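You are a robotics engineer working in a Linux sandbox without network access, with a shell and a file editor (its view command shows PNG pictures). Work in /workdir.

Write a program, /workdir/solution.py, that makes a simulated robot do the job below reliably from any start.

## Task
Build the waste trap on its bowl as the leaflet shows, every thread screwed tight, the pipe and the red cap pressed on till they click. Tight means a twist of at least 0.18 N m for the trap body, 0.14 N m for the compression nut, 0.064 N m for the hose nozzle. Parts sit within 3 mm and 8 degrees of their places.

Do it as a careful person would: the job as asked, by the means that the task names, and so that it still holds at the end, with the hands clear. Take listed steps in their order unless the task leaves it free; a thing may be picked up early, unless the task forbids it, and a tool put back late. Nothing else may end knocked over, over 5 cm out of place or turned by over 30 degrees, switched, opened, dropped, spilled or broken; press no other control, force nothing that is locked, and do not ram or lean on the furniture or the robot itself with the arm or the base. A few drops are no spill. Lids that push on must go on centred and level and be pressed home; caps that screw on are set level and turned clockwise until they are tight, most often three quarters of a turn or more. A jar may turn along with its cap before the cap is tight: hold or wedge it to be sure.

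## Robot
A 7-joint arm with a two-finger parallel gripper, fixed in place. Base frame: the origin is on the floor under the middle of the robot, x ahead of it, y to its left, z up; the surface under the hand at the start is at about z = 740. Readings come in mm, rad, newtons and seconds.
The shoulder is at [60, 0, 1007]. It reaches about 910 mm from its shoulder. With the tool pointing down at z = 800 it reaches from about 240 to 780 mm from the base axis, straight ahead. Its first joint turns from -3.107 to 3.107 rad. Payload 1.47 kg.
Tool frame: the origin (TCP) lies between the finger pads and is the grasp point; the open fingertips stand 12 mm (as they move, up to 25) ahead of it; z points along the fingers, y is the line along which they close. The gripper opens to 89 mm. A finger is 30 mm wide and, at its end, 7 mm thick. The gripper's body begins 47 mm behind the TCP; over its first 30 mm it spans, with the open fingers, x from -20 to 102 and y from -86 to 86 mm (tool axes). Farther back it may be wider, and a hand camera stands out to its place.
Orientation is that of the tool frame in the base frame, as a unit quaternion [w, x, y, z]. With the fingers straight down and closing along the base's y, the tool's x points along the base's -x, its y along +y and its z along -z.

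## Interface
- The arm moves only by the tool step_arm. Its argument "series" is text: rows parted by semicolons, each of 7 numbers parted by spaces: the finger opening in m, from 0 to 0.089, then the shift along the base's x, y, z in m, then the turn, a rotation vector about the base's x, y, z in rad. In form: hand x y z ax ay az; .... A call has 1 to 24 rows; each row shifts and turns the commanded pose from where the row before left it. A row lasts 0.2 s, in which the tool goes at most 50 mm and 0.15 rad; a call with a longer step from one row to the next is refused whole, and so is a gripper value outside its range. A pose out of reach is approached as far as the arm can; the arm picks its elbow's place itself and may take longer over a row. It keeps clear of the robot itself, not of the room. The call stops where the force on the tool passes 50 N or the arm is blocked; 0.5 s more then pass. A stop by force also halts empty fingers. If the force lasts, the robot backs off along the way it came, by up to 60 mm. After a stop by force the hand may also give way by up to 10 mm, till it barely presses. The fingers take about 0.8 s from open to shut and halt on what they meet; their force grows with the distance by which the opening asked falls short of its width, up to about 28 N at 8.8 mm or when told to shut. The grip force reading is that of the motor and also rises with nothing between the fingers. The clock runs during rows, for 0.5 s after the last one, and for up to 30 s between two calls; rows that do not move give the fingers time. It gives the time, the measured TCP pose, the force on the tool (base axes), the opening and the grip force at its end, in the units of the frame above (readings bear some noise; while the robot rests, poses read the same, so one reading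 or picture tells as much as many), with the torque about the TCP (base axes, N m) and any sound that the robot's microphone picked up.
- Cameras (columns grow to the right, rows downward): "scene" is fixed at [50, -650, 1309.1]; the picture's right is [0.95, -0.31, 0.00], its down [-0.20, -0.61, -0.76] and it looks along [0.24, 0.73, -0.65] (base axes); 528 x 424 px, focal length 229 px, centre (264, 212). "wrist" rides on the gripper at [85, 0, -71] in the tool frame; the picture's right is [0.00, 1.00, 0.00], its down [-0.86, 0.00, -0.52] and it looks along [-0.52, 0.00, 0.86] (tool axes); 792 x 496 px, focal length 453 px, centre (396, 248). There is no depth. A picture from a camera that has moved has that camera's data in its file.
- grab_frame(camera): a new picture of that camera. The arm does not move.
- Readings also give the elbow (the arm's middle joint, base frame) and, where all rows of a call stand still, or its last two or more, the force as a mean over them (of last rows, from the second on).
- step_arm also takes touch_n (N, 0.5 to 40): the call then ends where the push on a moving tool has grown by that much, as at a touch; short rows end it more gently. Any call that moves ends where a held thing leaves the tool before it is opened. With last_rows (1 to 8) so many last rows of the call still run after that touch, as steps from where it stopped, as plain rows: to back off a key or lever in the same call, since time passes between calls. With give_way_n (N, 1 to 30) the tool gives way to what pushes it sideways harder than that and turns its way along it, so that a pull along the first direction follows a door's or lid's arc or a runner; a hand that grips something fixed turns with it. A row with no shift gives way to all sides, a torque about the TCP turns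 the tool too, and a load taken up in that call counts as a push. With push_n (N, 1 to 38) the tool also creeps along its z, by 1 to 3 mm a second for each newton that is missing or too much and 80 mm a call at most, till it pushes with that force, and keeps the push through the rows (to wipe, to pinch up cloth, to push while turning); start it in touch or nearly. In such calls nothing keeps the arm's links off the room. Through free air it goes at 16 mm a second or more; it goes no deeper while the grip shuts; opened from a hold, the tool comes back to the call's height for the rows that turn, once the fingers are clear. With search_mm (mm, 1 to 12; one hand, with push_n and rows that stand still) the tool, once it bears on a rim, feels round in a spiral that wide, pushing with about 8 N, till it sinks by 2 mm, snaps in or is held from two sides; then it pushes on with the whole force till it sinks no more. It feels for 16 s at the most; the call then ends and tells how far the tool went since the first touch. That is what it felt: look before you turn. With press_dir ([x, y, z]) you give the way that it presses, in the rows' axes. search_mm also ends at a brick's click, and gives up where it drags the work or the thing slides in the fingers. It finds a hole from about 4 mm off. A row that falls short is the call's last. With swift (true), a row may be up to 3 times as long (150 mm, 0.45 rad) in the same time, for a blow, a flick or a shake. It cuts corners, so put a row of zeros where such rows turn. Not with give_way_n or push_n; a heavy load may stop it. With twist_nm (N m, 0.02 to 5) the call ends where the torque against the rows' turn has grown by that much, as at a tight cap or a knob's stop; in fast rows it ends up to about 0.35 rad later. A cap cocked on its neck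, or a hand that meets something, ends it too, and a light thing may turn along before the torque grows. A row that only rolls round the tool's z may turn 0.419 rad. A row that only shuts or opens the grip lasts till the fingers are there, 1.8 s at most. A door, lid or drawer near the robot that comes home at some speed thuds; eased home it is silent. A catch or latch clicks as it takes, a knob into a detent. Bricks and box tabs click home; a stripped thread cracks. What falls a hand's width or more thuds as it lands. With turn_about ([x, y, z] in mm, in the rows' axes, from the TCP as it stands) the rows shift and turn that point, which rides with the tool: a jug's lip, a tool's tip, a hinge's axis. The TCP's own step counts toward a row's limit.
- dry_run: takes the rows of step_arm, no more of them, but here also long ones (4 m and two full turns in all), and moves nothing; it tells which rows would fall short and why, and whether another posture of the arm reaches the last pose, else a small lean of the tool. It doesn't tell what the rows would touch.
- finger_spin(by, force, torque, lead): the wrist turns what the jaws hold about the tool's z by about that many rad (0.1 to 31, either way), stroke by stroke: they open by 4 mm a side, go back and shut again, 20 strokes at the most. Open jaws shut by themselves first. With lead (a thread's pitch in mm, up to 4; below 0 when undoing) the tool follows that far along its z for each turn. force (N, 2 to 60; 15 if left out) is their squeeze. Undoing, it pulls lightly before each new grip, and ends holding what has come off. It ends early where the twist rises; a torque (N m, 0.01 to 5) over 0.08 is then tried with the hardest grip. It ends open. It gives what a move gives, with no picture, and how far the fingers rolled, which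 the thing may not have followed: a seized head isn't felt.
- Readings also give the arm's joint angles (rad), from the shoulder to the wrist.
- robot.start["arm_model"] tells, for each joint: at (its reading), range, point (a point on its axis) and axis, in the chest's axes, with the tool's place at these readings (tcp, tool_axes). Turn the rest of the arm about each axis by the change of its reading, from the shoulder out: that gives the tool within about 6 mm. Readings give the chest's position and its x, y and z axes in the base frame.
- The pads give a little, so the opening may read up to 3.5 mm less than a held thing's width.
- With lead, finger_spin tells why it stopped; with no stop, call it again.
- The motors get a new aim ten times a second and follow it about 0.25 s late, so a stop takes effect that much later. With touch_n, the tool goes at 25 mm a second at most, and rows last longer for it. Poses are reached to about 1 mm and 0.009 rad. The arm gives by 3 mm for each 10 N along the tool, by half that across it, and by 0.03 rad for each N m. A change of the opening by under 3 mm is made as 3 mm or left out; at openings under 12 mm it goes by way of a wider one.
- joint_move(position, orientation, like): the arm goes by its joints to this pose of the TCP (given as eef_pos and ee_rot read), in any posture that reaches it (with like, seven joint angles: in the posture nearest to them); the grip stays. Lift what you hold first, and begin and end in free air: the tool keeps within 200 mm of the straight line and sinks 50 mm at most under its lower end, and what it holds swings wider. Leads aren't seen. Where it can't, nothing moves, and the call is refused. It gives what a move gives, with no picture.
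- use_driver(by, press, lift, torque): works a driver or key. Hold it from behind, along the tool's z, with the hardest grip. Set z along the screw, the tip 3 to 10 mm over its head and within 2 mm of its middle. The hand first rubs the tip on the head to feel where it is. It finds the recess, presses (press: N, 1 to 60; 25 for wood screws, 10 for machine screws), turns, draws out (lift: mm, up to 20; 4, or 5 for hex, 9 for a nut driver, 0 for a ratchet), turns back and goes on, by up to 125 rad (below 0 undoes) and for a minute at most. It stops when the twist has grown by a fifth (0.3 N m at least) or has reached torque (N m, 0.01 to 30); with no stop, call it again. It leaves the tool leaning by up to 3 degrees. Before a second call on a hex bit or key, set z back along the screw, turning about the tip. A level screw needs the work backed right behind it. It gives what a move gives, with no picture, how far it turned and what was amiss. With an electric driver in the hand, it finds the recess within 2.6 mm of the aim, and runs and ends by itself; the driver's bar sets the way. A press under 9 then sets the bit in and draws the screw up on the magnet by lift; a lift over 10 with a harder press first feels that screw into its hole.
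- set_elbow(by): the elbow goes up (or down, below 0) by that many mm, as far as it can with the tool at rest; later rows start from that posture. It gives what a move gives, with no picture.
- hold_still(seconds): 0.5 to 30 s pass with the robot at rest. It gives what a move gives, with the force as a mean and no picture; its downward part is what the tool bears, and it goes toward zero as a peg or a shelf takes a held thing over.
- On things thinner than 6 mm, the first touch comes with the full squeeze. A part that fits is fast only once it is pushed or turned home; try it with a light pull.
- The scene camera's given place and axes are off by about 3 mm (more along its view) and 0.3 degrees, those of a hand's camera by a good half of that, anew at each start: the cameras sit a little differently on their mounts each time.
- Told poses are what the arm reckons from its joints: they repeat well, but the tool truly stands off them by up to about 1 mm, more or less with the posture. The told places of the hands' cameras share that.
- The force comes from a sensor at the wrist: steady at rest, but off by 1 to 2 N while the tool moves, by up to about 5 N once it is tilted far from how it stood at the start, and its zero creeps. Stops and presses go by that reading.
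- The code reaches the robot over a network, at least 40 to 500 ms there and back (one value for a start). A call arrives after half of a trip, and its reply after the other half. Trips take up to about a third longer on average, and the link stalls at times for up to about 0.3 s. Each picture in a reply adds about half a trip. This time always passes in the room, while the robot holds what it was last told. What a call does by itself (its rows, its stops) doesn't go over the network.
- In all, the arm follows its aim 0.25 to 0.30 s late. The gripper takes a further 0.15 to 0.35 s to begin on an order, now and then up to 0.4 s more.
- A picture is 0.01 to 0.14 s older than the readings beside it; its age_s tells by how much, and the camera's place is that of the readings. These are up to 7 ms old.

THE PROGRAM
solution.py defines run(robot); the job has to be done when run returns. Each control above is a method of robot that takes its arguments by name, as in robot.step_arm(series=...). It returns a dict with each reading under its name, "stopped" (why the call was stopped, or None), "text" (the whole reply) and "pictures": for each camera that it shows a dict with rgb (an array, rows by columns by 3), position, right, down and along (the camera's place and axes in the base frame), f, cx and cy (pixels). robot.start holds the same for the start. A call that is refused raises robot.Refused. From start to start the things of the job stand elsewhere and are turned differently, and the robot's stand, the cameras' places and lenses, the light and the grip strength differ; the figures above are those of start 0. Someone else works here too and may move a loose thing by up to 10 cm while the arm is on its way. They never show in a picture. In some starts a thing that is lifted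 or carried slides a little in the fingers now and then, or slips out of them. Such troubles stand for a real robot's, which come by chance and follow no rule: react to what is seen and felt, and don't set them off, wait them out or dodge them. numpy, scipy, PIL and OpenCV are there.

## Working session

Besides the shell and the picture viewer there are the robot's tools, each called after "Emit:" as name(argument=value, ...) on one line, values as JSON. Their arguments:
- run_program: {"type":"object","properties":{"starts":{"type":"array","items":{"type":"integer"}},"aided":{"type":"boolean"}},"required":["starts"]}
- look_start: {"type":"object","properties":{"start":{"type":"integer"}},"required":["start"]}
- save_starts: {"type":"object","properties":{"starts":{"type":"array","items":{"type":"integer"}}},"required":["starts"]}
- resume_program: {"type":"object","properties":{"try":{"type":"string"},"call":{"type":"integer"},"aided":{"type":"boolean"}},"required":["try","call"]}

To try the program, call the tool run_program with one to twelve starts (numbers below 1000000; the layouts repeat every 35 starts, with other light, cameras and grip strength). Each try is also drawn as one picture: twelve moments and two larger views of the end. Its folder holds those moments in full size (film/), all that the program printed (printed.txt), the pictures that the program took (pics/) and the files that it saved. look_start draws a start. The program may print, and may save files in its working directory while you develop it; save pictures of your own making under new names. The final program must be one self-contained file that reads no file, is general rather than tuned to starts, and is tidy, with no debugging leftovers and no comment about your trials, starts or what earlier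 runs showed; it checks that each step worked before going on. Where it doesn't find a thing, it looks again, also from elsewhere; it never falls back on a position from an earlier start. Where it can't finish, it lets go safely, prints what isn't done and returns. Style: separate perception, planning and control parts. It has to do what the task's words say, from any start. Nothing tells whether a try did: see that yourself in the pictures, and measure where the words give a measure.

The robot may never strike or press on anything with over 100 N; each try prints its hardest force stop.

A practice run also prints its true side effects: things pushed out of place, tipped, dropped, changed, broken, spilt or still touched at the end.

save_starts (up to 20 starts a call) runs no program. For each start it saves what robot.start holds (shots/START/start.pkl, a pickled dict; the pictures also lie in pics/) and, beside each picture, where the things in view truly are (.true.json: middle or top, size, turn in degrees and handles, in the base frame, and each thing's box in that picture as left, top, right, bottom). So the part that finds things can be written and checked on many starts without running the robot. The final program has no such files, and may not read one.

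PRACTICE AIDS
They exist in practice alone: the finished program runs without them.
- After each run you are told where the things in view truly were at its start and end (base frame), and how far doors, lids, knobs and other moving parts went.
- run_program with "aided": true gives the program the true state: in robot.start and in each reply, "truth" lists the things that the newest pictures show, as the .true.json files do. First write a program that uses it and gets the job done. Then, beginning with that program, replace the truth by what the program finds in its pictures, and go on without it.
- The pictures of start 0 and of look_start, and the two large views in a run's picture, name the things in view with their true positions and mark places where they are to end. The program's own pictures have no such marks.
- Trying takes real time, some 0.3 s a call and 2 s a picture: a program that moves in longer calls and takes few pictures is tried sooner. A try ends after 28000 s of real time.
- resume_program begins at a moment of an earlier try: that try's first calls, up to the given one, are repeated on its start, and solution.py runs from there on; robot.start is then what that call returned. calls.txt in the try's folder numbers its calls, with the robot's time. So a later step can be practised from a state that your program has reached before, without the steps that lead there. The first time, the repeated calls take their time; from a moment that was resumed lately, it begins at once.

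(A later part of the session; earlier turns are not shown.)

```bash
cd /workdir; tail -14 runs/028_start8/log.txt | cut -c1-200; tail -12 runs/028_start14/log.txt | cut -c1-170;  tail -10 runs/028_start12/log.txt | head -4| cut -c1-170; awk '/finish\(trap body/,/inspect\(trap/' runs/028_start12/log.txt | cut -c1-175 | sed 's/step_//; s/tl=//; s/ff=.*\[.stop/STOP/'
```

```text
#46 joint  p=[212.5 503.6 949. ] tl=21.9 j7=-0.74 F=[ 0.  -0.2  0.1] T=[0.03, -0.01, 0.0] w=15.0/15 ff=0.2 
#47 joint  p=[211.9 503.8 836.4] tl=22.0 j7=-0.81 F=[ 0.  -0.2 -0.1] T=[0.01, 0.01, 0.01] w=15.0/15 ff=0.1 
#48 step_1  p=[212.1 504.2 836. ] tl=21.8 j7=-0.81 F=[ 0.  -0.1  0.3] T=[0.01, -0.03, 0.02] w=15.0/15 ff=0.1 
==   recheck(sealing ring pic14) -> <[162.2 489.9 765.5] t0.0 y1.0> mid[162.3 489.9 767.5] true@0:[162.0, 489.0, 768.0] t0 y-41.0 z[766.0, 770.0]
#50 step_5  p=[193.2 499.1 797.6] tl=21.9 j7=-0.81 F=[-0.1 -0.1  0. ] T=[0.01, -0.01, 0.01] w=15.0/15 ff=0.0 
#51 step_16 {'touch_n': 1.5} p=[193.5 499.3 788.4] tl=22.0 j7=-0.82 F=[ 0.  -0.3  0.8] T=[0.01, 0.0, 0.01] w=15.0/15 ff=0.0 ['stopped in row 15: the force on the tool changed by as much as was ask']
#52 step_1  p=[193.5 499.3 788.4] tl=21.8 j7=-0.82 F=[-0.1 -0.2  0.5] T=[0.01, -0.01, 0.01] w=15.0/15 ff=0.3 
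#53 step_1  p=[193.7 499.6 789.5] tl=21.8 j7=-0.82 F=[ 0.  -0.2  0.4] T=[0.02, -0.04, 0.0] w=8.2/4 ff=10.1 
==   close_on(G(w10/15 <[  0.  -21.2  34.8] t158.0 y106.1>) <[162.2 489.9 765.5] t0.0 y1.0>) -> None 
#54 step_8  p=[193.2 499.  808.8] tl=21.8 j7=-0.81 F=[-0.1 -0.3  0.3] T=[0.05, -0.02, -0.01] w=3.7/4 ff=0.0 ['stopped in row 6: the held thing left the tool; the commanded pose is ']
#55 step_1  p=[193.9 499.  819.2] tl=21.8 j7=-0.80 F=[ 0.1 -0.2  0.1] T=[0.02, 0.02, 0.0] w=3.7/4 ff=0.0 
== pick SETBACK the sealing ring left the fingers
== ABORT
== END t=97 cpu=34
==   recheck(flat washer pic67) -> <[483.9  36.8 766.5] t0.0 y0.4> mid[483.9  36.8 768.5] true@0:[483.0, 37.0, 768.0] t0 y-50.0 z[766.0, 770.0]
#491 step_5  p=[483.9  20.4 802.5] tl=0.2 j7=0.03 F=[-0.3 -0.4  0.6] T=[0.05, -0.03, 0.02] w=18.0/18 ff=0.2 
#492 step_15 {'touch_n': 1.5} p=[483.9  20.4 794.1] tl=0.2 j7=0.02 F=[-0.5 -0.6  1.5] T=[0.08, -0.05, 0.02] w=18.0/18 ff=0.1 ['stopped in row 13: the force on the tool ch
#493 step_1  p=[483.9  20.4 794.1] tl=0.2 j7=0.02 F=[-0.3 -0.6  1.1] T=[0.09, -0.01, 0.02] w=18.0/18 ff=0.0 
#494 step_1  p=[484.3  20.3 794.8] tl=0.2 j7=0.02 F=[-0.6 -0.6  1.3] T=[0.13, -0.03, 0.02] w=5.9/7 ff=0.1 
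#495 step_1  p=[484.3  20.2 794.7] tl=0.2 j7=0.02 F=[-0.5 -0.7  1.1] T=[0.09, -0.05, 0.02] w=18.0/18 ff=0.1 
#496 step_4  p=[484.2  20.4 806.4] tl=0.2 j7=0.03 F=[-0.3 -0.5  0.2] T=[0.07, -0.04, 0.02] w=18.0/18 ff=0.1 
#497 step_2  p=[483.9  20.9 844.2] tl=0.2 j7=0.04 F=[-0.4 -0.4  0.4] T=[0.05, -0.05, 0.02] w=18.0/18 ff=0.2 
==   close_on SETBACK the fingers missed the flat washer
== pick SETBACK the fingers missed the flat washer
== ABORT
== END t=713 cpu=69
#505 step_16 {'touch_n': 1.5} p=[546.3  85.6 793.5] tl=0.2 j7=-0.01 F=[-0.1  0.   1.6] T=[0.01, 0.02, -0.01] w=18.5/18 ff=0.1 ['stopped in row 13: the force on the tool c
#506 step_1  p=[546.3  85.6 793.5] tl=0.3 j7=-0.01 F=[-0.2  0.   1.4] T=[0.0, 0.01, -0.01] w=18.5/18 ff=0.1 
#507 step_1  p=[546.3  85.5 794.6] tl=0.3 j7=-0.01 F=[-0.2 -0.   1.2] T=[0.03, 0.0, -0.01] w=6.4/7 ff=0.1 
#508 step_1  p=[546.3  85.5 794.6] tl=0.3 j7=-0.01 F=[-0.1 -0.1  1.2] T=[0.01, -0.01, -0.01] w=17.6/18 ff=0.1 
== finish(trap body <[ 0.2  0.4 59.3] t0.4 y90.1>) #114 t=202
#115 2  p=[253.2 419.4 878.3] 0.2 j7=-2.45 F=[-0.4  0.1  0.1] T=[0.04, -0.06, -0.02] w=49.5/0 ff=27.8 
#116 1  p=[253.2 419.4 878.3] 0.2 j7=-2.45 F=[-0.7 -0.8  2.5] T=[0.01, -0.04, -0.01] w=49.5/0 ff=27.3 
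#117 1  p=[253.1 419.4 878.3] 0.1 j7=-2.45 F=[ 0.7 -0.3  3.9] T=[-0.05, -0.03, 0.02] w=49.5/0 ff=27.6 
==   press(3 874) -> 3.79 
==   screw() #117 t=205
==     free_roll(<[253.1 419.4 878.3] t179.9 y-153.9> [ 1.1  0.1  0.1  2.2 -0.   0.8 -2.5] G(w50/64 <[ 0.   0.2 79.4] t179.7 y-54.1>) 2.9) -> [-2.9 2.9] 
#118 22 {'twist_nm': 0.3} p=[253.6 419.  875.7] 0.2 j7=2.88 F=[0.5 0.  4. ] T=[-0.07, -0.01, 0.02] w=49.5/0 ff=27.3 
#119 1  p=[253.6 418.9 875.6] 0.2 j7=2.88 F=[-0.2  0.2  0.5] T=[-0.02, -0.05, -0.01] w=58.7/59 ff=0.0 
#120 1  p=[253.6 419.  875.7] 0.2 j7=2.88 F=[-0.3  0.1  0.2] T=[-0.03, -0.05, -0.01] w=58.7/59 ff=0.1 
#121 15  p=[253.3 418.9 875.8] 0.1 j7=-2.87 F=[-0.2  0.   0.1] T=[0.0, -0.03, -0.01] w=58.7/59 ff=0.1 
#122 1  p=[253.3 418.9 875.9] 0.1 j7=-2.86 F=[-0.1 -0.   0.3] T=[-0.01, -0.04, -0.01] w=49.5/0 ff=28.0 
#123 24 {'twist_nm': 0.3} p=[253.5 419.  873.4] 0.1 j7=2.88 F=[ 1.1 -2.3  1.1] T=[0.04, -0.03, 0.03] w=49.5/0 ff=27.8 
#124 1  p=[252.7 418.9 873.3] 0.1 j7=2.88 F=[ 0.3 -0.9  0.6] T=[-0.01, -0.03, 0.0] w=58.7/59 ff=0.1 
#125 1  p=[252.7 418.9 873.4] 0.1 j7=2.88 F=[-0.1  0.1  0.2] T=[-0.02, -0.01, 0.01] w=58.7/59 ff=0.1 
#126 15  p=[253.  418.7 873.3] 0.3 j7=-2.89 F=[-0.3  0.1  0.1] T=[-0.02, -0.04, -0.01] w=58.7/59 ff=0.0 
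#127 1  p=[252.9 418.7 873.3] 0.3 j7=-2.88 F=[-0.2 -0.   0.2] T=[-0.01, -0.03, 0.0] w=49.5/0 ff=27.7 
#128 24 {'twist_nm': 0.3} p=[253.4 418.8 870.6] 0.1 j7=2.87 F=[ 1.  -2.2  0.6] T=[-0.03, -0.06, 0.03] w=49.5/0 ff=27.2 
#129 1  p=[253.  419.3 870.7] 0.3 j7=2.87 F=[ 0.2 -0.9  0.5] T=[0.02, -0.03, 0.01] w=58.7/59 ff=0.1 
#130 1  p=[253.  419.4 870.6] 0.1 j7=2.87 F=[-0.1 -0.2  0.5] T=[0.02, -0.02, 0.01] w=58.7/59 ff=0.0 
#131 15  p=[253.1 418.9 871.1] 0.1 j7=-2.86 F=[-0.1 -0.1  0.5] T=[0.0, -0.02, -0.01] w=58.7/59 ff=0.1 
#132 1  p=[252.9 418.8 871.3] 0.1 j7=-2.85 F=[ 0.2 -0.1  0.6] T=[0.04, 0.07, 0.04] w=49.5/0 ff=27.9 
#133 7 {'twist_nm': 0.3} p=[252.8 420.2 870.5] 0.2 j7=-1.33 F=[0.3 4.1 0.7] T=[-0.08, 0.06, 0.01] w=49.5/0 ff=27.2 
#134 24 {'twist_nm': 0.05} p=[253.1 420.3 870.3] 0.2 j7=-0.94 F=[-0.2  2.3  0.2] T=[0.12, -0.32, -0.07] w=49.5/0 STOPped in row 12: the torque grew by the am
#135 1  p=[253.1 420.3 870.2] 0.4 j7=-0.93 F=[-0.8  0.3  1.8] T=[-0.13, 0.2, 0.27] w=49.5/0 ff=27.3 
#136 1  p=[253.1 420.4 870.2] 0.2 j7=-0.91 F=[0.7 0.5 0.3] T=[-0.06, -0.1, 0.25] w=49.5/0 ff=27.1 
#137 1  p=[253.1 420.5 870.2] 0.2 j7=-0.89 F=[0.4 0.1 0.4] T=[-0.04, -0.03, 0.59] w=49.5/0 ff=27.9 
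#138 1  p=[253.1 420.4 870.2] 0.3 j7=-0.89 F=[0.1 0.3 0.5] T=[-0.16, 0.14, 0.42] w=49.5/0 ff=28.0 
==     tighten([253.1 419.4 798.9] 0.3) -> 0.505 
==   screw -> 0.505 
#139 1  p=[253.1 420.4 870.1] 0.3 j7=-0.88 F=[-0.1  0.2  0.2] T=[-0.05, -0.03, 0.0] w=64.0/64 ff=0.0 
#140 3  p=[253.1 420.2 882.5] 0.3 j7=-0.88 F=[-0.2  0.1  0.3] T=[-0.03, -0.04, 0.0] w=64.0/64 ff=0.2 
#141 2  p=[253.  420.1 920.5] 0.4 j7=-0.90 F=[-0.3  0.2  0.3] T=[-0.04, -0.04, -0.01] w=64.0/64 ff=0.1 
==   inspect(trap body <[ 0. -0. 50.] t0.0 y90.0>) #141 t=262
```

```bash
cd /workdir; ls; ls dev dev/src; wc -l dev/src/*; cat dev/src/00_head.py dev/src/10_shapes.py dev/src/15_kit.py
```

```text
data
dev
dev_old
out
pics
runs
shots
solution.py
start0
dev:
__pycache__
build.py
crop.py
data.py
geo.py
lg.sh
ly.pkl
meas.py
meas2.py
mont.py
par.sh
sh.py
src
trap.py
truth.py
viz.py
wrap.py
xlib.py

dev/src:
00_head.py
10_shapes.py
15_kit.py
20_vision.py
24_layout.py
26_parts.py
28_world.py
30_chain.py
40_plan.py
50_control.py
60_job.py
   135 dev/src/00_head.py
   223 dev/src/10_shapes.py
    67 dev/src/15_kit.py
   209 dev/src/20_vision.py
   105 dev/src/24_layout.py
   225 dev/src/26_parts.py
   155 dev/src/28_world.py
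    81 dev/src/30_chain.py
   347 dev/src/40_plan.py
   250 dev/src/50_control.py
   262 dev/src/60_job.py
  2059 total
"""Builds the waste trap on its bowl as the leaflet shows.

Sections: geometry, the kit's shapes, perception, planning, control, and the job itself.
Lengths are in mm and angles in rad; poses are in the base frame unless said otherwise.
"""
import copy
import enum
import functools
import itertools
from dataclasses import dataclass

import cv2
import numpy as np
from scipy import ndimage
from scipy.linalg import block_diag
from scipy.spatial.transform import Rotation


# ======================================================================================
# Geometry
# ======================================================================================

X, Y, UP = np.eye(3)
DOWN = np.diag([-1.0, 1.0, -1.0])       # the tool's axes when it points straight down
deg = np.radians


def unit(v):
    v = np.asarray(v, float)
    return v / np.maximum(np.linalg.norm(v, axis=-1, keepdims=True), 1e-12)


def turn(vector):
    """Rotation matrices of rotation vectors."""
    return Rotation.from_rotvec(vector).as_matrix()


def turn_vector(matrix):
    return Rotation.from_matrix(matrix).as_rotvec()


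def yawed(angle):
    return turn(np.multiply.outer(angle, UP))


def pitched(angle):
    return turn(np.multiply.outer(angle, Y))


def heading(angle):
    angle = np.asarray(angle, float)
    return np.stack([np.cos(angle), np.sin(angle), np.zeros_like(angle)], -1)


def bearing(v):
    v = np.asarray(v)
    return np.arctan2(v[..., 1], v[..., 0])


def wrap(angle):
    return (angle + np.pi) % (2 * np.pi) - np.pi


def angle_between(a, b):
    return np.arccos(np.clip(np.sum(unit(a) * unit(b), -1), -1, 1))


def swing(a, b):
    """The shortest rotation that takes direction a to direction b."""
    axis = np.cross(a, b)
    if np.linalg.norm(axis) < 1e-9:
        axis = np.cross(a, X if abs(a[0]) < 0.9 else Y)
    return turn(unit(axis) * angle_between(a, b))


def flat_distance(a, b):
    return np.linalg.norm((np.asarray(a) - b)[..., :2], axis=-1)


class Pose:
    """A rigid placement, or a batch of them: position p and rotation matrix R."""

    def __init__(self, p=(0, 0, 0), R=None):
        self.p = np.array(p, float)
        self.R = np.eye(3) if R is None else np.array(R, float)

    def __matmul__(self, other):
        return Pose(self.p + np.einsum('...ij,...j->...i', self.R, other.p), self.R @ other.R)

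    def __getitem__(self, index):
        return Pose(self.p[index], self.R[index])

    def __len__(self):
        return len(self.p)

    @staticmethod
    def stack(poses):
        return Pose([q.p for q in poses], [q.R for q in poses])

    def inverse(self):
        back = np.swapaxes(self.R, -1, -2)
        return Pose(-np.einsum('...ij,...j->...i', back, self.p), back)

    def apply(self, points):
        """Own coordinates to outer ones; a batch gives one set of points for each pose."""
        points = np.asarray(points, float)
        if self.p.ndim == 1:
            return points @ self.R.T + self.p
        return points @ np.swapaxes(self.R, -1, -2) + self.p[:, None]

    def local(self, points):
        return (points - self.p) @ self.R

    def shifted(self, by):
        p = self.p + by
        return Pose(p, np.broadcast_to(self.R, p.shape + (3,)))

    def turned(self, rotation, about):
        return Pose(about + rotation @ (self.p - about), rotation @ self.R)

    def backed(self, by):
        """Drawn back along its own z."""
        return self.shifted(-by * self.axis)

    @property
    def axis(self):
        return self.R[..., 2]

    @property
    def tilt(self):
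        return angle_between(self.axis, UP)

    @property
    def yaw(self):
        return bearing(self.R[..., 0])


# ======================================================================================
# Shapes: what the things on the table look like
# ======================================================================================

def box_distance(*overhangs):
    """Signed distance from a box, given how far the points stand out along each of its axes."""
    return np.sqrt(sum(np.maximum(d, 0) ** 2 for d in overhangs)) + np.minimum(np.max(overhangs, 0), 0)


class Lathe:
    """A body of revolution about its frame's z.

    The profile is a closed list of (radius, height) that runs outward along the bottom,
    up the outside and back down the bore.
    """

    def __init__(self, profile, frame=None):
        self.frame = frame or Pose()
        self.a = np.array(profile, float)
        self.b = np.roll(self.a, -1, 0)
        along = unit(self.b - self.a)
        self.normal = np.column_stack([along[:, 1], -along[:, 0]])
        outer = self.normal[:, 0] > 0.3
        self.drums = np.column_stack([np.maximum(self.a, self.b)[:, 0], self.a[:, 1], self.b[:, 1]])[outer]

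    def cloud(self, spacing):
        """Points all over the surface."""
        rings = []
        for a, b in zip(self.a, self.b):
            for r, z in np.linspace(a, b, int(np.linalg.norm(b - a) / spacing) + 1, endpoint=False):
                rings.append(r * heading(np.linspace(0, 2 * np.pi, int(2 * np.pi * r / spacing) + 1, endpoint=False)) + z * UP)
        return self.frame.apply(np.concatenate(rings))

    def distance(self, points):
        """Signed distance from the body with its bore filled in."""
        local = self.frame.local(points)
        r, z = np.hypot(local[..., 0], local[..., 1]), local[..., 2]
        return np.min([box_distance(r - radius, np.maximum(low - z, z - high)) for radius, low, high in self.drums], 0)

    def edges(self, eye, spacing):
        """Rims and flanks that face the eye: points, tangents and outward normals."""
        eye = self.frame.local(eye)
        found = []
        for (r, z), after, before in zip(self.a, self.normal, np.roll(self.normal, 1, 0)):
            if r < 0.5:
                continue
            out = heading(np.linspace(0, 2 * np.pi, max(12, int(2 * np.pi * r / spacing)), endpoint=False))
            points = r * out + z * UP
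            n1, n2 = before[0] * out + before[1] * UP, after[0] * out + after[1] * UP
            seen1, seen2 = (np.sum(n * (eye - points), 1) > 0 for n in (n1, n2))
            convex = before[0] * after[1] - before[1] * after[0] > 0
            keep = ((seen1 ^ seen2) & convex) | (seen1 & seen2 & (before @ after < 0.8))
            found.append((points[keep], np.cross(UP, out)[keep], unit(n1 + n2)[keep]))
        for a, b, (nr, nz) in zip(self.a, self.b, self.normal):
            count = int(np.linalg.norm(b - a) / spacing)
            cosine = (a[0] - nz * (eye[2] - a[1]) / max(nr, 1e-6)) / max(np.hypot(*eye[:2]), 1e-6)
            if nr < 0.3 or count == 0 or abs(cosine) >= 1:
                continue
            rz = a + (b - a) * ((np.arange(count) + 0.5) / count)[:, None]
            for side in (-1, 1):
                out = heading(bearing(eye) + side * np.arccos(cosine))
                tangent, normal = nr * UP - nz * out, nr * out + nz * UP
                found.append((rz[:, :1] * out + rz[:, 1:] * UP, np.tile(tangent, (count, 1)), np.tile(normal, (count, 1))))
        points, tangents, normals = (np.concatenate(column) for column in zip(*found))
        return self.frame.apply(points), tangents @ self.frame.R.T, normals @ self.frame.R.T

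    def hits(self, starts, ends):
        """Whether each line from a start to an end meets the surface."""
        o = self.frame.local(starts)[:, None]
        d = self.frame.local(ends).reshape(-1, 1, 3) - o
        (nr, nz), (ra, za), span = self.normal.T, self.a.T, self.b - self.a
        level = nr * ra + nz * (za - o[..., 2])
        a = nr ** 2 * np.sum(d[..., :2] ** 2, -1) - (nz * d[..., 2]) ** 2
        b = nr ** 2 * np.sum(o[..., :2] * d[..., :2], -1) + level * nz * d[..., 2]
        c = nr ** 2 * np.sum(o[..., :2] ** 2, -1) - level ** 2
        root = b * b - a * c
        real = (root >= 0) | (np.abs(nr) < 1e-6)
        root, a = np.sqrt(np.maximum(root, 0)), np.where(np.abs(a) < 1e-9, 1e-9, a)
        met = np.zeros(len(o), bool)
        for t in ((-b - root) / a, (-b + root) / a):
            spot = o + t[..., None] * d
            dr, dz = np.hypot(spot[..., 0], spot[..., 1]) - ra, spot[..., 2] - za
            share = (dr * span[:, 0] + dz * span[:, 1]) / np.sum(span ** 2, 1)
            met |= np.any(real & (t > 0) & (t < 1) & (share >= 0) & (share <= 1) & (np.abs(dr * nr + dz * nz) < 0.02), 1)
        return met


class Block:
    """A box that spans the given ranges of its frame's x, y and z."""

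    def __init__(self, xs, ys, zs, frame=None):
        spans = np.array([xs, ys, zs], float)
        self.frame = (frame or Pose()) @ Pose(spans.mean(1))
        self.half = np.abs(spans[:, 1] - spans[:, 0]) / 2

    def cloud(self, spacing):
        ticks = [np.linspace(-h, h, int(np.ceil(2 * h / spacing)) + 1) for h in self.half]
        grid = np.stack(np.meshgrid(*ticks), -1).reshape(-1, 3)
        return self.frame.apply(grid[np.any(np.abs(grid) > self.half - 1e-6, 1)])

    def distance(self, points):
        return box_distance(*np.moveaxis(np.abs(self.frame.local(points)) - self.half, -1, 0))

    def edges(self, eye, spacing):
        eye, axes, found = self.frame.local(eye), np.eye(3), []
        for k, s1, s2 in itertools.product(range(3), (-1, 1), (-1, 1)):
            n1, n2 = s1 * axes[k - 1], s2 * axes[k - 2]
            middle = (n1 + n2) * self.half
            if max(n1 @ (eye - middle), n2 @ (eye - middle)) > 0:
                count = int(2 * self.half[k] / spacing)
                points = middle + np.outer((np.arange(count) + 0.5) / max(count, 1) * 2 - 1, axes[k] * self.half)
                found.append((points, np.tile(axes[k], (count, 1)), np.tile(unit(n1 + n2), (count, 1))))
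        points, tangents, normals = (np.concatenate(column) for column in zip(*found))
        return self.frame.apply(points), tangents @ self.frame.R.T, normals @ self.frame.R.T

    def hits(self, starts, ends):
        o = self.frame.local(starts)
        d = self.frame.local(ends) - o
        d = np.where(np.abs(d) < 1e-9, 1e-9, d)
        near, far = (-np.sign(d) * self.half - o) / d, (np.sign(d) * self.half - o) / d
        return np.maximum(near.max(1), 0) < np.minimum(far.min(1), 1)


class Shape:
    """A thing made of lathes and blocks, with its origin in the middle of its foot and z up its axis."""

    def __init__(self, *pieces):
        self.pieces = pieces
        points = np.concatenate([piece.cloud(8) for piece in pieces])
        self.middle = (points.min(0) + points.max(0)) / 2
        self.radius = np.linalg.norm(points - self.middle, axis=1).max()
        self.height = points[:, 2].max()
        self.clouds = {}

    def cloud(self, spacing):
        if spacing not in self.clouds:
            self.clouds[spacing] = np.concatenate([piece.cloud(spacing) for piece in self.pieces])
        return self.clouds[spacing]

    def distance(self, points):
        return np.min([piece.distance(points) for piece in self.pieces], 0)

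    def hides(self, points, eye):
        return np.any([piece.hits(points, eye) for piece in self.pieces], 0)

    def edges(self, eye, spacing):
        """Points, tangents and outward normals of the edges that show from the eye."""
        columns = zip(*(piece.edges(eye, spacing) for piece in self.pieces))
        points, tangents, normals = (np.concatenate(column) for column in columns)
        seen = ~self.hides(points + 0.15 * normals, eye)
        return points[seen], tangents[seen], normals[seen]

    def outline(self, eye, spacing):
        """Points of the edges behind which the background shows."""
        points, _, normals = self.edges(eye, spacing)
        beside = points + 0.3 * normals
        return points[~self.hides(beside, 2 * beside - eye)]


def joined(*things):
    """One shape from pairs of shape and pose."""
    pieces = []
    for shape, pose in things:
        for piece in map(copy.copy, shape.pieces):
            piece.frame = pose @ piece.frame
            pieces.append(piece)
    return Shape(*pieces)


def clearance(points, things, limit=60.0):
    """For each set of points, the least distance to any of the things, up to a limit."""
    least = np.full(points.shape[:-1], limit)
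    for shape, pose in things:
        near = np.sum((points - pose.apply(shape.middle)) ** 2, -1) < (shape.radius + limit) ** 2
        if near.any():
            least[near] = np.minimum(least[near], shape.distance(pose.local(points[near])))
    return least.min(-1)


def sideways(height):
    """The frame of a lathe whose axis runs along x at this height."""
    return Pose([0, 0, height], pitched(deg(90)))


def peg(x, y, *steps):
    """A peg on a parts board, from its steps' radii and top heights."""
    profile, floor = [(0, SLAB)], SLAB
    for radius, top in steps:
        profile += [(radius, floor), (radius, top)]
        floor = top
    return Lathe(profile + [(0, floor)], Pose([x, y, 0]))


TABLE = 740.0       # height of the table top
SLAB = 12.0         # thickness of the boards and of the stand's plate

BOWL = Shape(Lathe([(0, 12), (28.9, 12), (28.9, 27.9), (37.9, 27.9), (37.9, 28), (28.9, 28), (28.9, 46), (23.8, 46),
                    (23.8, 60.2), (23, 61), (20.8, 61), (20.8, 19.6), (0, 19.6)]))
SEALING_RING = Shape(Lathe([(25.3, 0), (28, 0), (28.9, 0.9), (28.9, 3.1), (28, 4), (25.3, 4), (24.4, 3.1), (24.4, 0.9)]))
BODY = Shape(Lathe([(24.7, 0), (29.9, 0), (29.9, 14), (26.9, 14), (26.9, 52.5), (24.8, 54), (24.8, 70), (23.2, 70),
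                    (23.2, 66.2), (20.1, 66.2), (20.1, 14), (24.7, 14)]),
             Lathe([(15, 24), (18.9, 24), (18.9, 41.8), (21.9, 41.8), (21.9, 56), (16.7, 56), (16.7, 45), (15, 45)],
                   sideways(33)))
BLUE_WASHER = Shape(Lathe([(20, 0), (22.4, 0), (22.7, 6.5), (22.2, 7), (20.5, 7), (20, 6.5)]))
NUT = Shape(Lathe([(25.6, 0), (28.3, 0), (28.3, 16.5), (27, 18), (21.5, 18), (20.6, 17), (20.6, 15), (25.6, 15)]))
PIPE = Shape(Lathe([(17, 0), (19, 0), (19.9, 1), (19.9, 76), (27.3, 76), (27.3, 90), (23.5, 90), (23.5, 80), (17, 80)]),
             Lathe([(0, 18), (9.5, 18), (9.5, 60), (0, 60)], sideways(52)),
             Lathe([(0, 42.5), (10.9, 45), (10.9, 70.5), (9.5, 72), (7.3, 72), (7.3, 55), (0, 55)], Pose([66, 0, 0])))
NOZZLE = Shape(Lathe([(11.3, 0), (14.3, 0), (14.3, 13), (13.2, 14), (10.4, 14), (10.4, 23.8), (9, 24.2), (9, 33.1),
                      (8.2, 34), (6.4, 34), (6.4, 12), (11.3, 12)]))
CAP = Shape(Lathe([(8.7, 0), (11.8, 0), (11.8, 11.8), (7, 12.6), (0, 13), (0, 10), (8.7, 10)]))
FLAT_WASHER = Shape(Lathe([(18.3, 0), (22.9, 0), (22.9, 4), (18.3, 4)]))

PLATE = Shape(Block((-70, 70), (-70, 70), (0, SLAB)))
LUG = Shape(Block((37, 51.3), (-7, 7), (14, 28)))
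STAND = Shape(*BOWL.pieces, *PLATE.pieces, *LUG.pieces)
BOARD = Shape(Block((-115, 115), (-140, 140), (0, SLAB)))
TRAP_PEGS = Shape(peg(50, -70, (28.5, 26), (23.5, 28)), peg(-50, -70, (22.5, 26), (19, 28)))
INLET_PEGS = Shape(peg(60, -70, (22.5, 26), (17.3, 28)), peg(33, 64, (16, 38)))
LEAF = Shape(Block((-210, 210), (0, 3), (0, 282), Pose([0, -96.5, 0], turn(deg(-20) * X))))
LEAFLET = Shape(*LEAF.pieces, Block((-210, 210), (-3, 0), (0, 282), Pose([0, 96.5, 0], turn(deg(20) * X))))


def fingertip(opening):
    """How far the fingertips stand ahead of the TCP."""
    return np.sqrt(55 ** 2 - (opening / 2 - 9.2) ** 2) - 29.8


@functools.lru_cache(maxsize=None)
def fingers(opening):
    """Both fingers in the tool frame: pads, the ribs behind them, and knuckles."""
    tip, pieces = fingertip(opening), []
    for side in (-1, 1):
        for half_width, ys, zs in ((15, (0, 7), (-36, 0)), (9, (7, 14), (-45, -10)), (13, (3, 29), (-62, -33))):
            pieces.append(Block((-half_width, half_width), side * (opening / 2 + np.array(ys)), tip + np.array(zs)))
    return Shape(*pieces)


CAMERA = Pose([85, 0, -71], pitched(deg(-31.11)) @ yawed(deg(90)))      # in the tool frame, as designed
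PALM = Shape(Block((-20, 20), (-86, 86), (-95, -47)), Block((-38, 38), (-52, 52), (-165, -77)),
             Block((-47, 47), (-14, 14), (-28, 2), CAMERA), Block((20, 95), (-25, 25), (-135, -85)),
             Lathe([(0, -280), (48, -280), (48, -165), (0, -165)]))


# ======================================================================================
# The kit
# ======================================================================================

class Paint(enum.IntEnum):
    CLOTH, WOOD, GREY, GREEN, BLUE, RED, BROWN, BLACK = range(8)


@dataclass(eq=False)
class Part:
    name: str
    shape: Shape
    paint: Paint
    seat: Pose                  # its place in the finished trap, in the stand's frame
    mouth: float                # how far over its seat it first meets the trap
    keyed: bool = False         # it has a side branch, so its turn about its axis matters
    aslant: bool = False        # it may be set on the trap with the hand at a slant, and finished from above
    grip: tuple = None          # a rigid part: radius of the band to hold it by, and the fingertips' height on it
    wall: tuple = None          # a ring: inner and outer radius
    thread: float = 0.0         # how far it sinks while it is screwed on
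    twist: float = 0.0          # the twist to tighten it with (N m), with a margin over what is asked
    thumb: float = 0.0          # the opening at which the fingertips can press it down
    lean: float = 0.0           # a ring: how far the hand leans to get under its wall while it is on its peg

    @property
    def ring(self):
        return self.wall is not None


BRANCH = 66.0       # from the pipe's axis to its spigot's
TURNS = 3           # of each thread
PEG = 26.0          # height of the rings on their pegs
BOSS = 2.0          # how far a peg stands up inside its ring

SEAL = Part('sealing ring', SEALING_RING, Paint.BLACK, Pose([0, 0, 46]), 15, wall=(24.4, 28.9), thumb=50, lean=deg(22))
TRAP = Part('trap body', BODY, Paint.GREY, Pose([0, 0, 50], yawed(deg(90))), 11, keyed=True, grip=(24.8, 56),
            thread=9, twist=0.3)
WASHER = Part('compression washer', BLUE_WASHER, Paint.BLUE, Pose([0, 0, 116.2]), 3.8, wall=(20, 22.7), thumb=36)
LOCKNUT = Part('compression nut', NUT, Paint.GREY, Pose([0, 0, 109]), 11, grip=(28.3, 3), thread=9, twist=0.23)
INLET = Part('inlet pipe', PIPE, Paint.GREY, Pose([0, 0, 90], yawed(deg(180))), 37, keyed=True, aslant=True, grip=(27.3, 77), thumb=42)
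SPOUT = Part('hose nozzle', NOZZLE, Paint.GREY, Pose([-BRANCH, 0, 151]), 11, aslant=True, grip=(14.3, 3), thread=7, twist=0.12)
PLUG = Part('red cap', CAP, Paint.RED, Pose([-BRANCH, 0, 176]), 9, aslant=True, grip=(11.8, 2))
GASKET = Part('flat washer', FLAT_WASHER, Paint.BROWN, Pose([0, 0, 170]), 10, wall=(18.3, 22.9), thumb=19)
PARTS = (SEAL, TRAP, WASHER, LOCKNUT, INLET, SPOUT, PLUG, GASKET)       # in the leaflet's order
```

```bash
cd /workdir; cat dev/src/50_control.py
```

```text
# ======================================================================================
# Control
# ======================================================================================

class Setback(Exception):
    """A step didn't work out, and things have to be looked at anew."""


class Arm:
    """The robot's controls, in terms of poses. It keeps both the pose last asked for (aim) and the one measured."""

    def __init__(self, robot):
        self.robot, self.clicks = robot, 0
        self.read(robot.start)
        self.aim, self.opening = self.pose, self.width

    def read(self, reply):
        w, *vector = reply['ee_rot']
        self.pose = Pose(reply['eef_pos'], Rotation.from_quat([*vector, w]).as_matrix())
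        self.q, self.width = np.array(reply['joint angles']), reply['grip_width']
        self.force, self.torque = np.array(reply.get('mean force', reply['force'])), np.array(reply['wrist_torque'])

    def call(self, control, **arguments):
        reply = getattr(self.robot, control)(**arguments)
        heard = ' '.join(line for line in reply['text'].splitlines() if line.startswith('heard'))
        self.clicks += 'snap' in heard or 'click' in heard
        if 'eef_pos' in reply:
            self.read(reply)
        return reply

    def follow(self, poses, **options):
        """Goes through poses, a row for each. Gives why it was stopped, or None."""
        for first in range(0, len(poses), 24):
            rows, start = [], self.aim
            for pose in poses[first:first + 24]:
                shift, twist = np.round(pose.p - self.aim.p, 1), np.round(turn_vector(pose.R @ self.aim.R.T), 3)
                rows.append(' '.join(f'{x:.4f}' for x in (self.opening / 1000, *shift / 1000, *twist)))
                self.aim = Pose(self.aim.p + shift, turn(twist) @ self.aim.R)
            reply = self.call('step_arm', series='; '.join(rows), **options)
            stop = reply['stopped'] or ('out of reach' if 'out of reach' in reply['text'] else None)
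            if stop:
                way, on_line = unit(self.aim.p - start.p), "on the row's line" in reply['text']
                self.aim = Pose(start.p + way * (way @ (self.pose.p - start.p)), self.aim.R) if on_line else self.pose
                return stop
        return None

    def glide(self, goal, stride=25.0, **options):
        """Goes straight to a pose, so many mm a row."""
        shift, twist = goal.p - self.aim.p, turn_vector(goal.R @ self.aim.R.T)
        count = int(max(np.linalg.norm(shift) / stride, np.linalg.norm(twist) / 0.1)) + 1
        shares = np.arange(1, count + 1) / count
        return self.follow([Pose(self.aim.p + share * shift, turn(share * twist) @ self.aim.R) for share in shares], **options)

    def shift(self, by, stride=25.0, **options):
        return self.glide(self.aim.shifted(by), stride, **options)

    def rest(self, rows=2):
        self.follow([self.aim] * rows)
        return self.force

    def set_opening(self, opening):
        if abs(opening - self.opening) > 0.1:
            self.opening = min(opening, 89.0)
            self.rest(1)

    def go_by_joints(self, tool, q):
        *vector, w = Rotation.from_matrix(tool.R).as_quat()
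        try:
            stop = self.call('joint_move', position=tool.p.tolist(), orientation=[w, *vector], like=q.tolist())['stopped']
        except self.robot.Refused as refusal:
            return str(refusal)
        self.aim = self.pose if stop else tool
        return stop

    def frame(self):
        return self.call('grab_frame', camera='wrist')['pictures']['wrist']


class Hand:
    """What the arm does with things: carrying, gripping, setting down, screwing and pressing."""

    ROLL_LIMIT = 2.9        # of the last joint
    REGRIP = 9.0            # how much wider than a part the fingers open between two strokes

    def __init__(self, arm, planner):
        self.arm, self.planner, self.world = arm, planner, planner.world
        self.grasp = None

    # ---- moving

    def travel(self, tool, q=None):
        """Goes to a tool pose by a way that is clear of everything."""
        arm, planner = self.arm, self.planner
        q = planner.chain.solve(Pose.stack([tool]))[0][0] if q is None else q
        route = planner.route(arm.q, q, arm.opening, self.grasp)
        if route is None:
            raise Setback('there is no clear way')
        for posture in route:
            stop = arm.go_by_joints(tool if posture is route[-1] else planner.chain.forward(posture)[0][0], posture)
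            self.check_hold()
            if stop:
                raise Setback(f'the arm was stopped on its way ({stop})')

    def picture(self):
        self.arm.rest(1)
        return Picture(self.arm.frame(), self.world.lens, self.arm.pose, self.arm.width)

    def withdraw(self, by=STANDOFF):
        self.arm.glide(self.arm.aim.backed(12), 4)
        self.arm.glide(self.arm.aim.backed(by - 12))

    # ---- gripping

    def holds(self, grasp):
        least = self.arm.opening + 1.5 if grasp.part.ring else grasp.width - 4
        return least < self.arm.width < grasp.width + 2.5

    def check_hold(self):
        if self.grasp and not self.holds(self.grasp):
            part, pose = self.grasp.part, self.arm.pose @ self.grasp.hold
            self.world.loose[part], self.grasp = Pose([*pose.p[:2], TABLE]), None
            raise Setback(f'the {part.name} left the fingers')

    def close_on(self, grasp, pose):
        """Goes in from the standoff and shuts the fingers on a part."""
        arm, tool = self.arm, grasp.tool(pose)
        near = tool.shifted(8 * UP) if grasp.part.ring else tool.backed(22)
        arm.glide(near, 10)
        if grasp.part.ring:
            arm.glide(tool.shifted(-4 * UP), 0.8, touch_n=1.5)
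            missed = arm.pose.p[2] > tool.p[2] + 3
            arm.shift(0.6 * UP)
        else:
            missed = arm.glide(tool, 3, touch_n=5) and np.linalg.norm(arm.pose.p - tool.p) > 2.5
        if not missed:
            arm.set_opening(grasp.width - WALL_SQUEEZE if grasp.part.ring else 0)
        if missed or not self.holds(grasp):
            arm.set_opening(grasp.opening)
            self.withdraw()
            raise Setback(f'the fingers missed the {grasp.part.name}')
        self.grasp = Grasp(grasp.part, grasp.hold if grasp.part.ring else arm.pose.inverse() @ pose, grasp.width, grasp.opening)

    def lift(self):
        """Draws the part off its peg, if it is on one, and up."""
        arm, pose = self.arm, self.arm.pose @ self.grasp.hold
        self.world.loose.pop(self.grasp.part, None)
        arm.shift(30 * (pose.axis if self.grasp.part is INLET and pose.tilt < deg(20) else UP), 4)
        arm.shift(10 * UP)
        self.check_hold()

    def let_go(self):
        self.arm.set_opening(self.grasp.opening)
        self.grasp = None
        self.withdraw()

    def set_down(self, rest):
        """Lowers the held part onto the table till it, or a finger, touches, and lets go."""
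        arm, grasp = self.arm, self.grasp
        tool = grasp.tool(rest)
        arm.glide(tool.shifted((MOST_DROP + 5) * UP), 10)
        arm.glide(tool.shifted(-5 * UP), 1, touch_n=2)
        self.world.loose[grasp.part] = rest
        self.let_go()

    # ---- pressing

    def press(self, force, floor, till_click=False):
        """Pushes straight down in small steps, up to a force or till the TCP is down at a height, and eases off.

        The arm yields aslant under a load, so each step leads against that, and gives way to any push from the side.
        Gives the greatest force.
        """
        arm = self.arm
        zero, start, clicks = arm.rest(), arm.aim, arm.clicks
        slant, most = self.planner.chain.yielding(arm.q), 0.0
        for _ in range(70):
            load = arm.force - zero
            most = max(most, load[2])
            if load[2] > force or arm.pose.p[2] < floor or (till_click and arm.clicks > clicks):
                break
            step = 0.25 * load * [1, 1, 0] - np.clip(0.45 * (force - load[2]), 0.7, 2.0) * (slant if load[2] > 1 else UP)
            righted = turn(0.5 * turn_vector(start.R @ arm.pose.R.T) * (load[2] > 5))
            if arm.follow([Pose(arm.aim.p + step, righted @ arm.aim.R)]):
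                break
        if most > 5:
            arm.glide(Pose(arm.pose.p, start.R), 5)
        return most

    def touch_down(self, tool, force, reach):
        """Comes down on a tool pose from a little over it till something is felt, or by a reach past it."""
        arm, over = self.arm, tool.shifted(5 * UP)
        arm.glide(over, 8)
        arm.shift(-(5 + reach) * UP, 1, touch_n=force)
        return arm.pose.p[2] - tool.p[2]

    # ---- screwing

    def turn_by(self, angle, stride, axis, lead, **options):
        """Turns the hand about an upright axis, clockwise from above, and sinks by the lead (mm for each rad)."""
        count = int(abs(angle) / stride - 1e-6) + 1
        start, roll = self.arm.aim, self.arm.q[6]
        poses = [start.turned(yawed(-a), axis).shifted(-lead * a * UP) for a in angle * np.arange(1, count + 1) / count]
        stop = self.arm.follow(poses, **options)
        return self.arm.q[6] - roll, stop

    def regrip(self, axis, roll):
        """Opens, rolls the last joint back, and grips again with the TCP on the axis."""
        arm, grasp = self.arm, self.grasp
        arm.set_opening(grasp.width + self.REGRIP)
        arm.glide(Pose([*axis[:2], arm.pose.p[2]], swing(arm.aim.axis, -UP) @ arm.aim.R))
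        self.turn_by(roll - arm.q[6], 0.4, arm.aim.p, 0)
        arm.set_opening(0)
        self.check_hold()

    def screw(self):
        """Screws the held part on, stroke by stroke, and tightens it. Gives the twist reached."""
        arm, part = self.arm, self.grasp.part
        axis, lead = (arm.pose @ self.grasp.hold).p, part.thread / (2 * np.pi * TURNS)
        low, high = self.planner.free_roll(arm.pose, arm.q, self.grasp, self.ROLL_LIMIT)
        turned, feeling, twist = 0.0, False, 0.0
        while turned < 2 * np.pi * (TURNS + 1):
            if arm.q[6] > high - 0.45:
                self.regrip(axis, low)
            brisk = 0 if feeling else min(2 * np.pi * TURNS - 0.5 - turned, high - arm.q[6])
            if brisk > 0.1:
                done, feeling = self.turn_by(brisk, 0.25, axis, lead, twist_nm=part.twist)
            else:
                done, stop = self.turn_by(min(0.96, high - 0.35 - arm.q[6]), 0.04, axis, lead, twist_nm=0.05)
                twist = self.tighten(axis, part.twist) if stop else 0.0
            if twist > 0.75 * part.twist:
                break
            turned += max(done, 0.05)
        return twist

    def tighten(self, axis, wanted):
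        """Turns on degree by degree till the twist at rest is as wanted, or grows no more. Gives that twist."""
        twists = []
        for _ in range(16):
            self.turn_by(deg(1.2), 1, axis, 0)
            twists.append(self.arm.torque[2])
            if twists[-1] > wanted:
                self.arm.rest(1)
                twists[-1] = (twists[-1] + self.arm.torque[2]) / 2
                if twists[-1] > wanted:
                    return twists[-1]
            if len(twists) > 4 and min(twists[-5:]) > 0.75 * wanted:
                break
        return np.median(twists[-3:])
```

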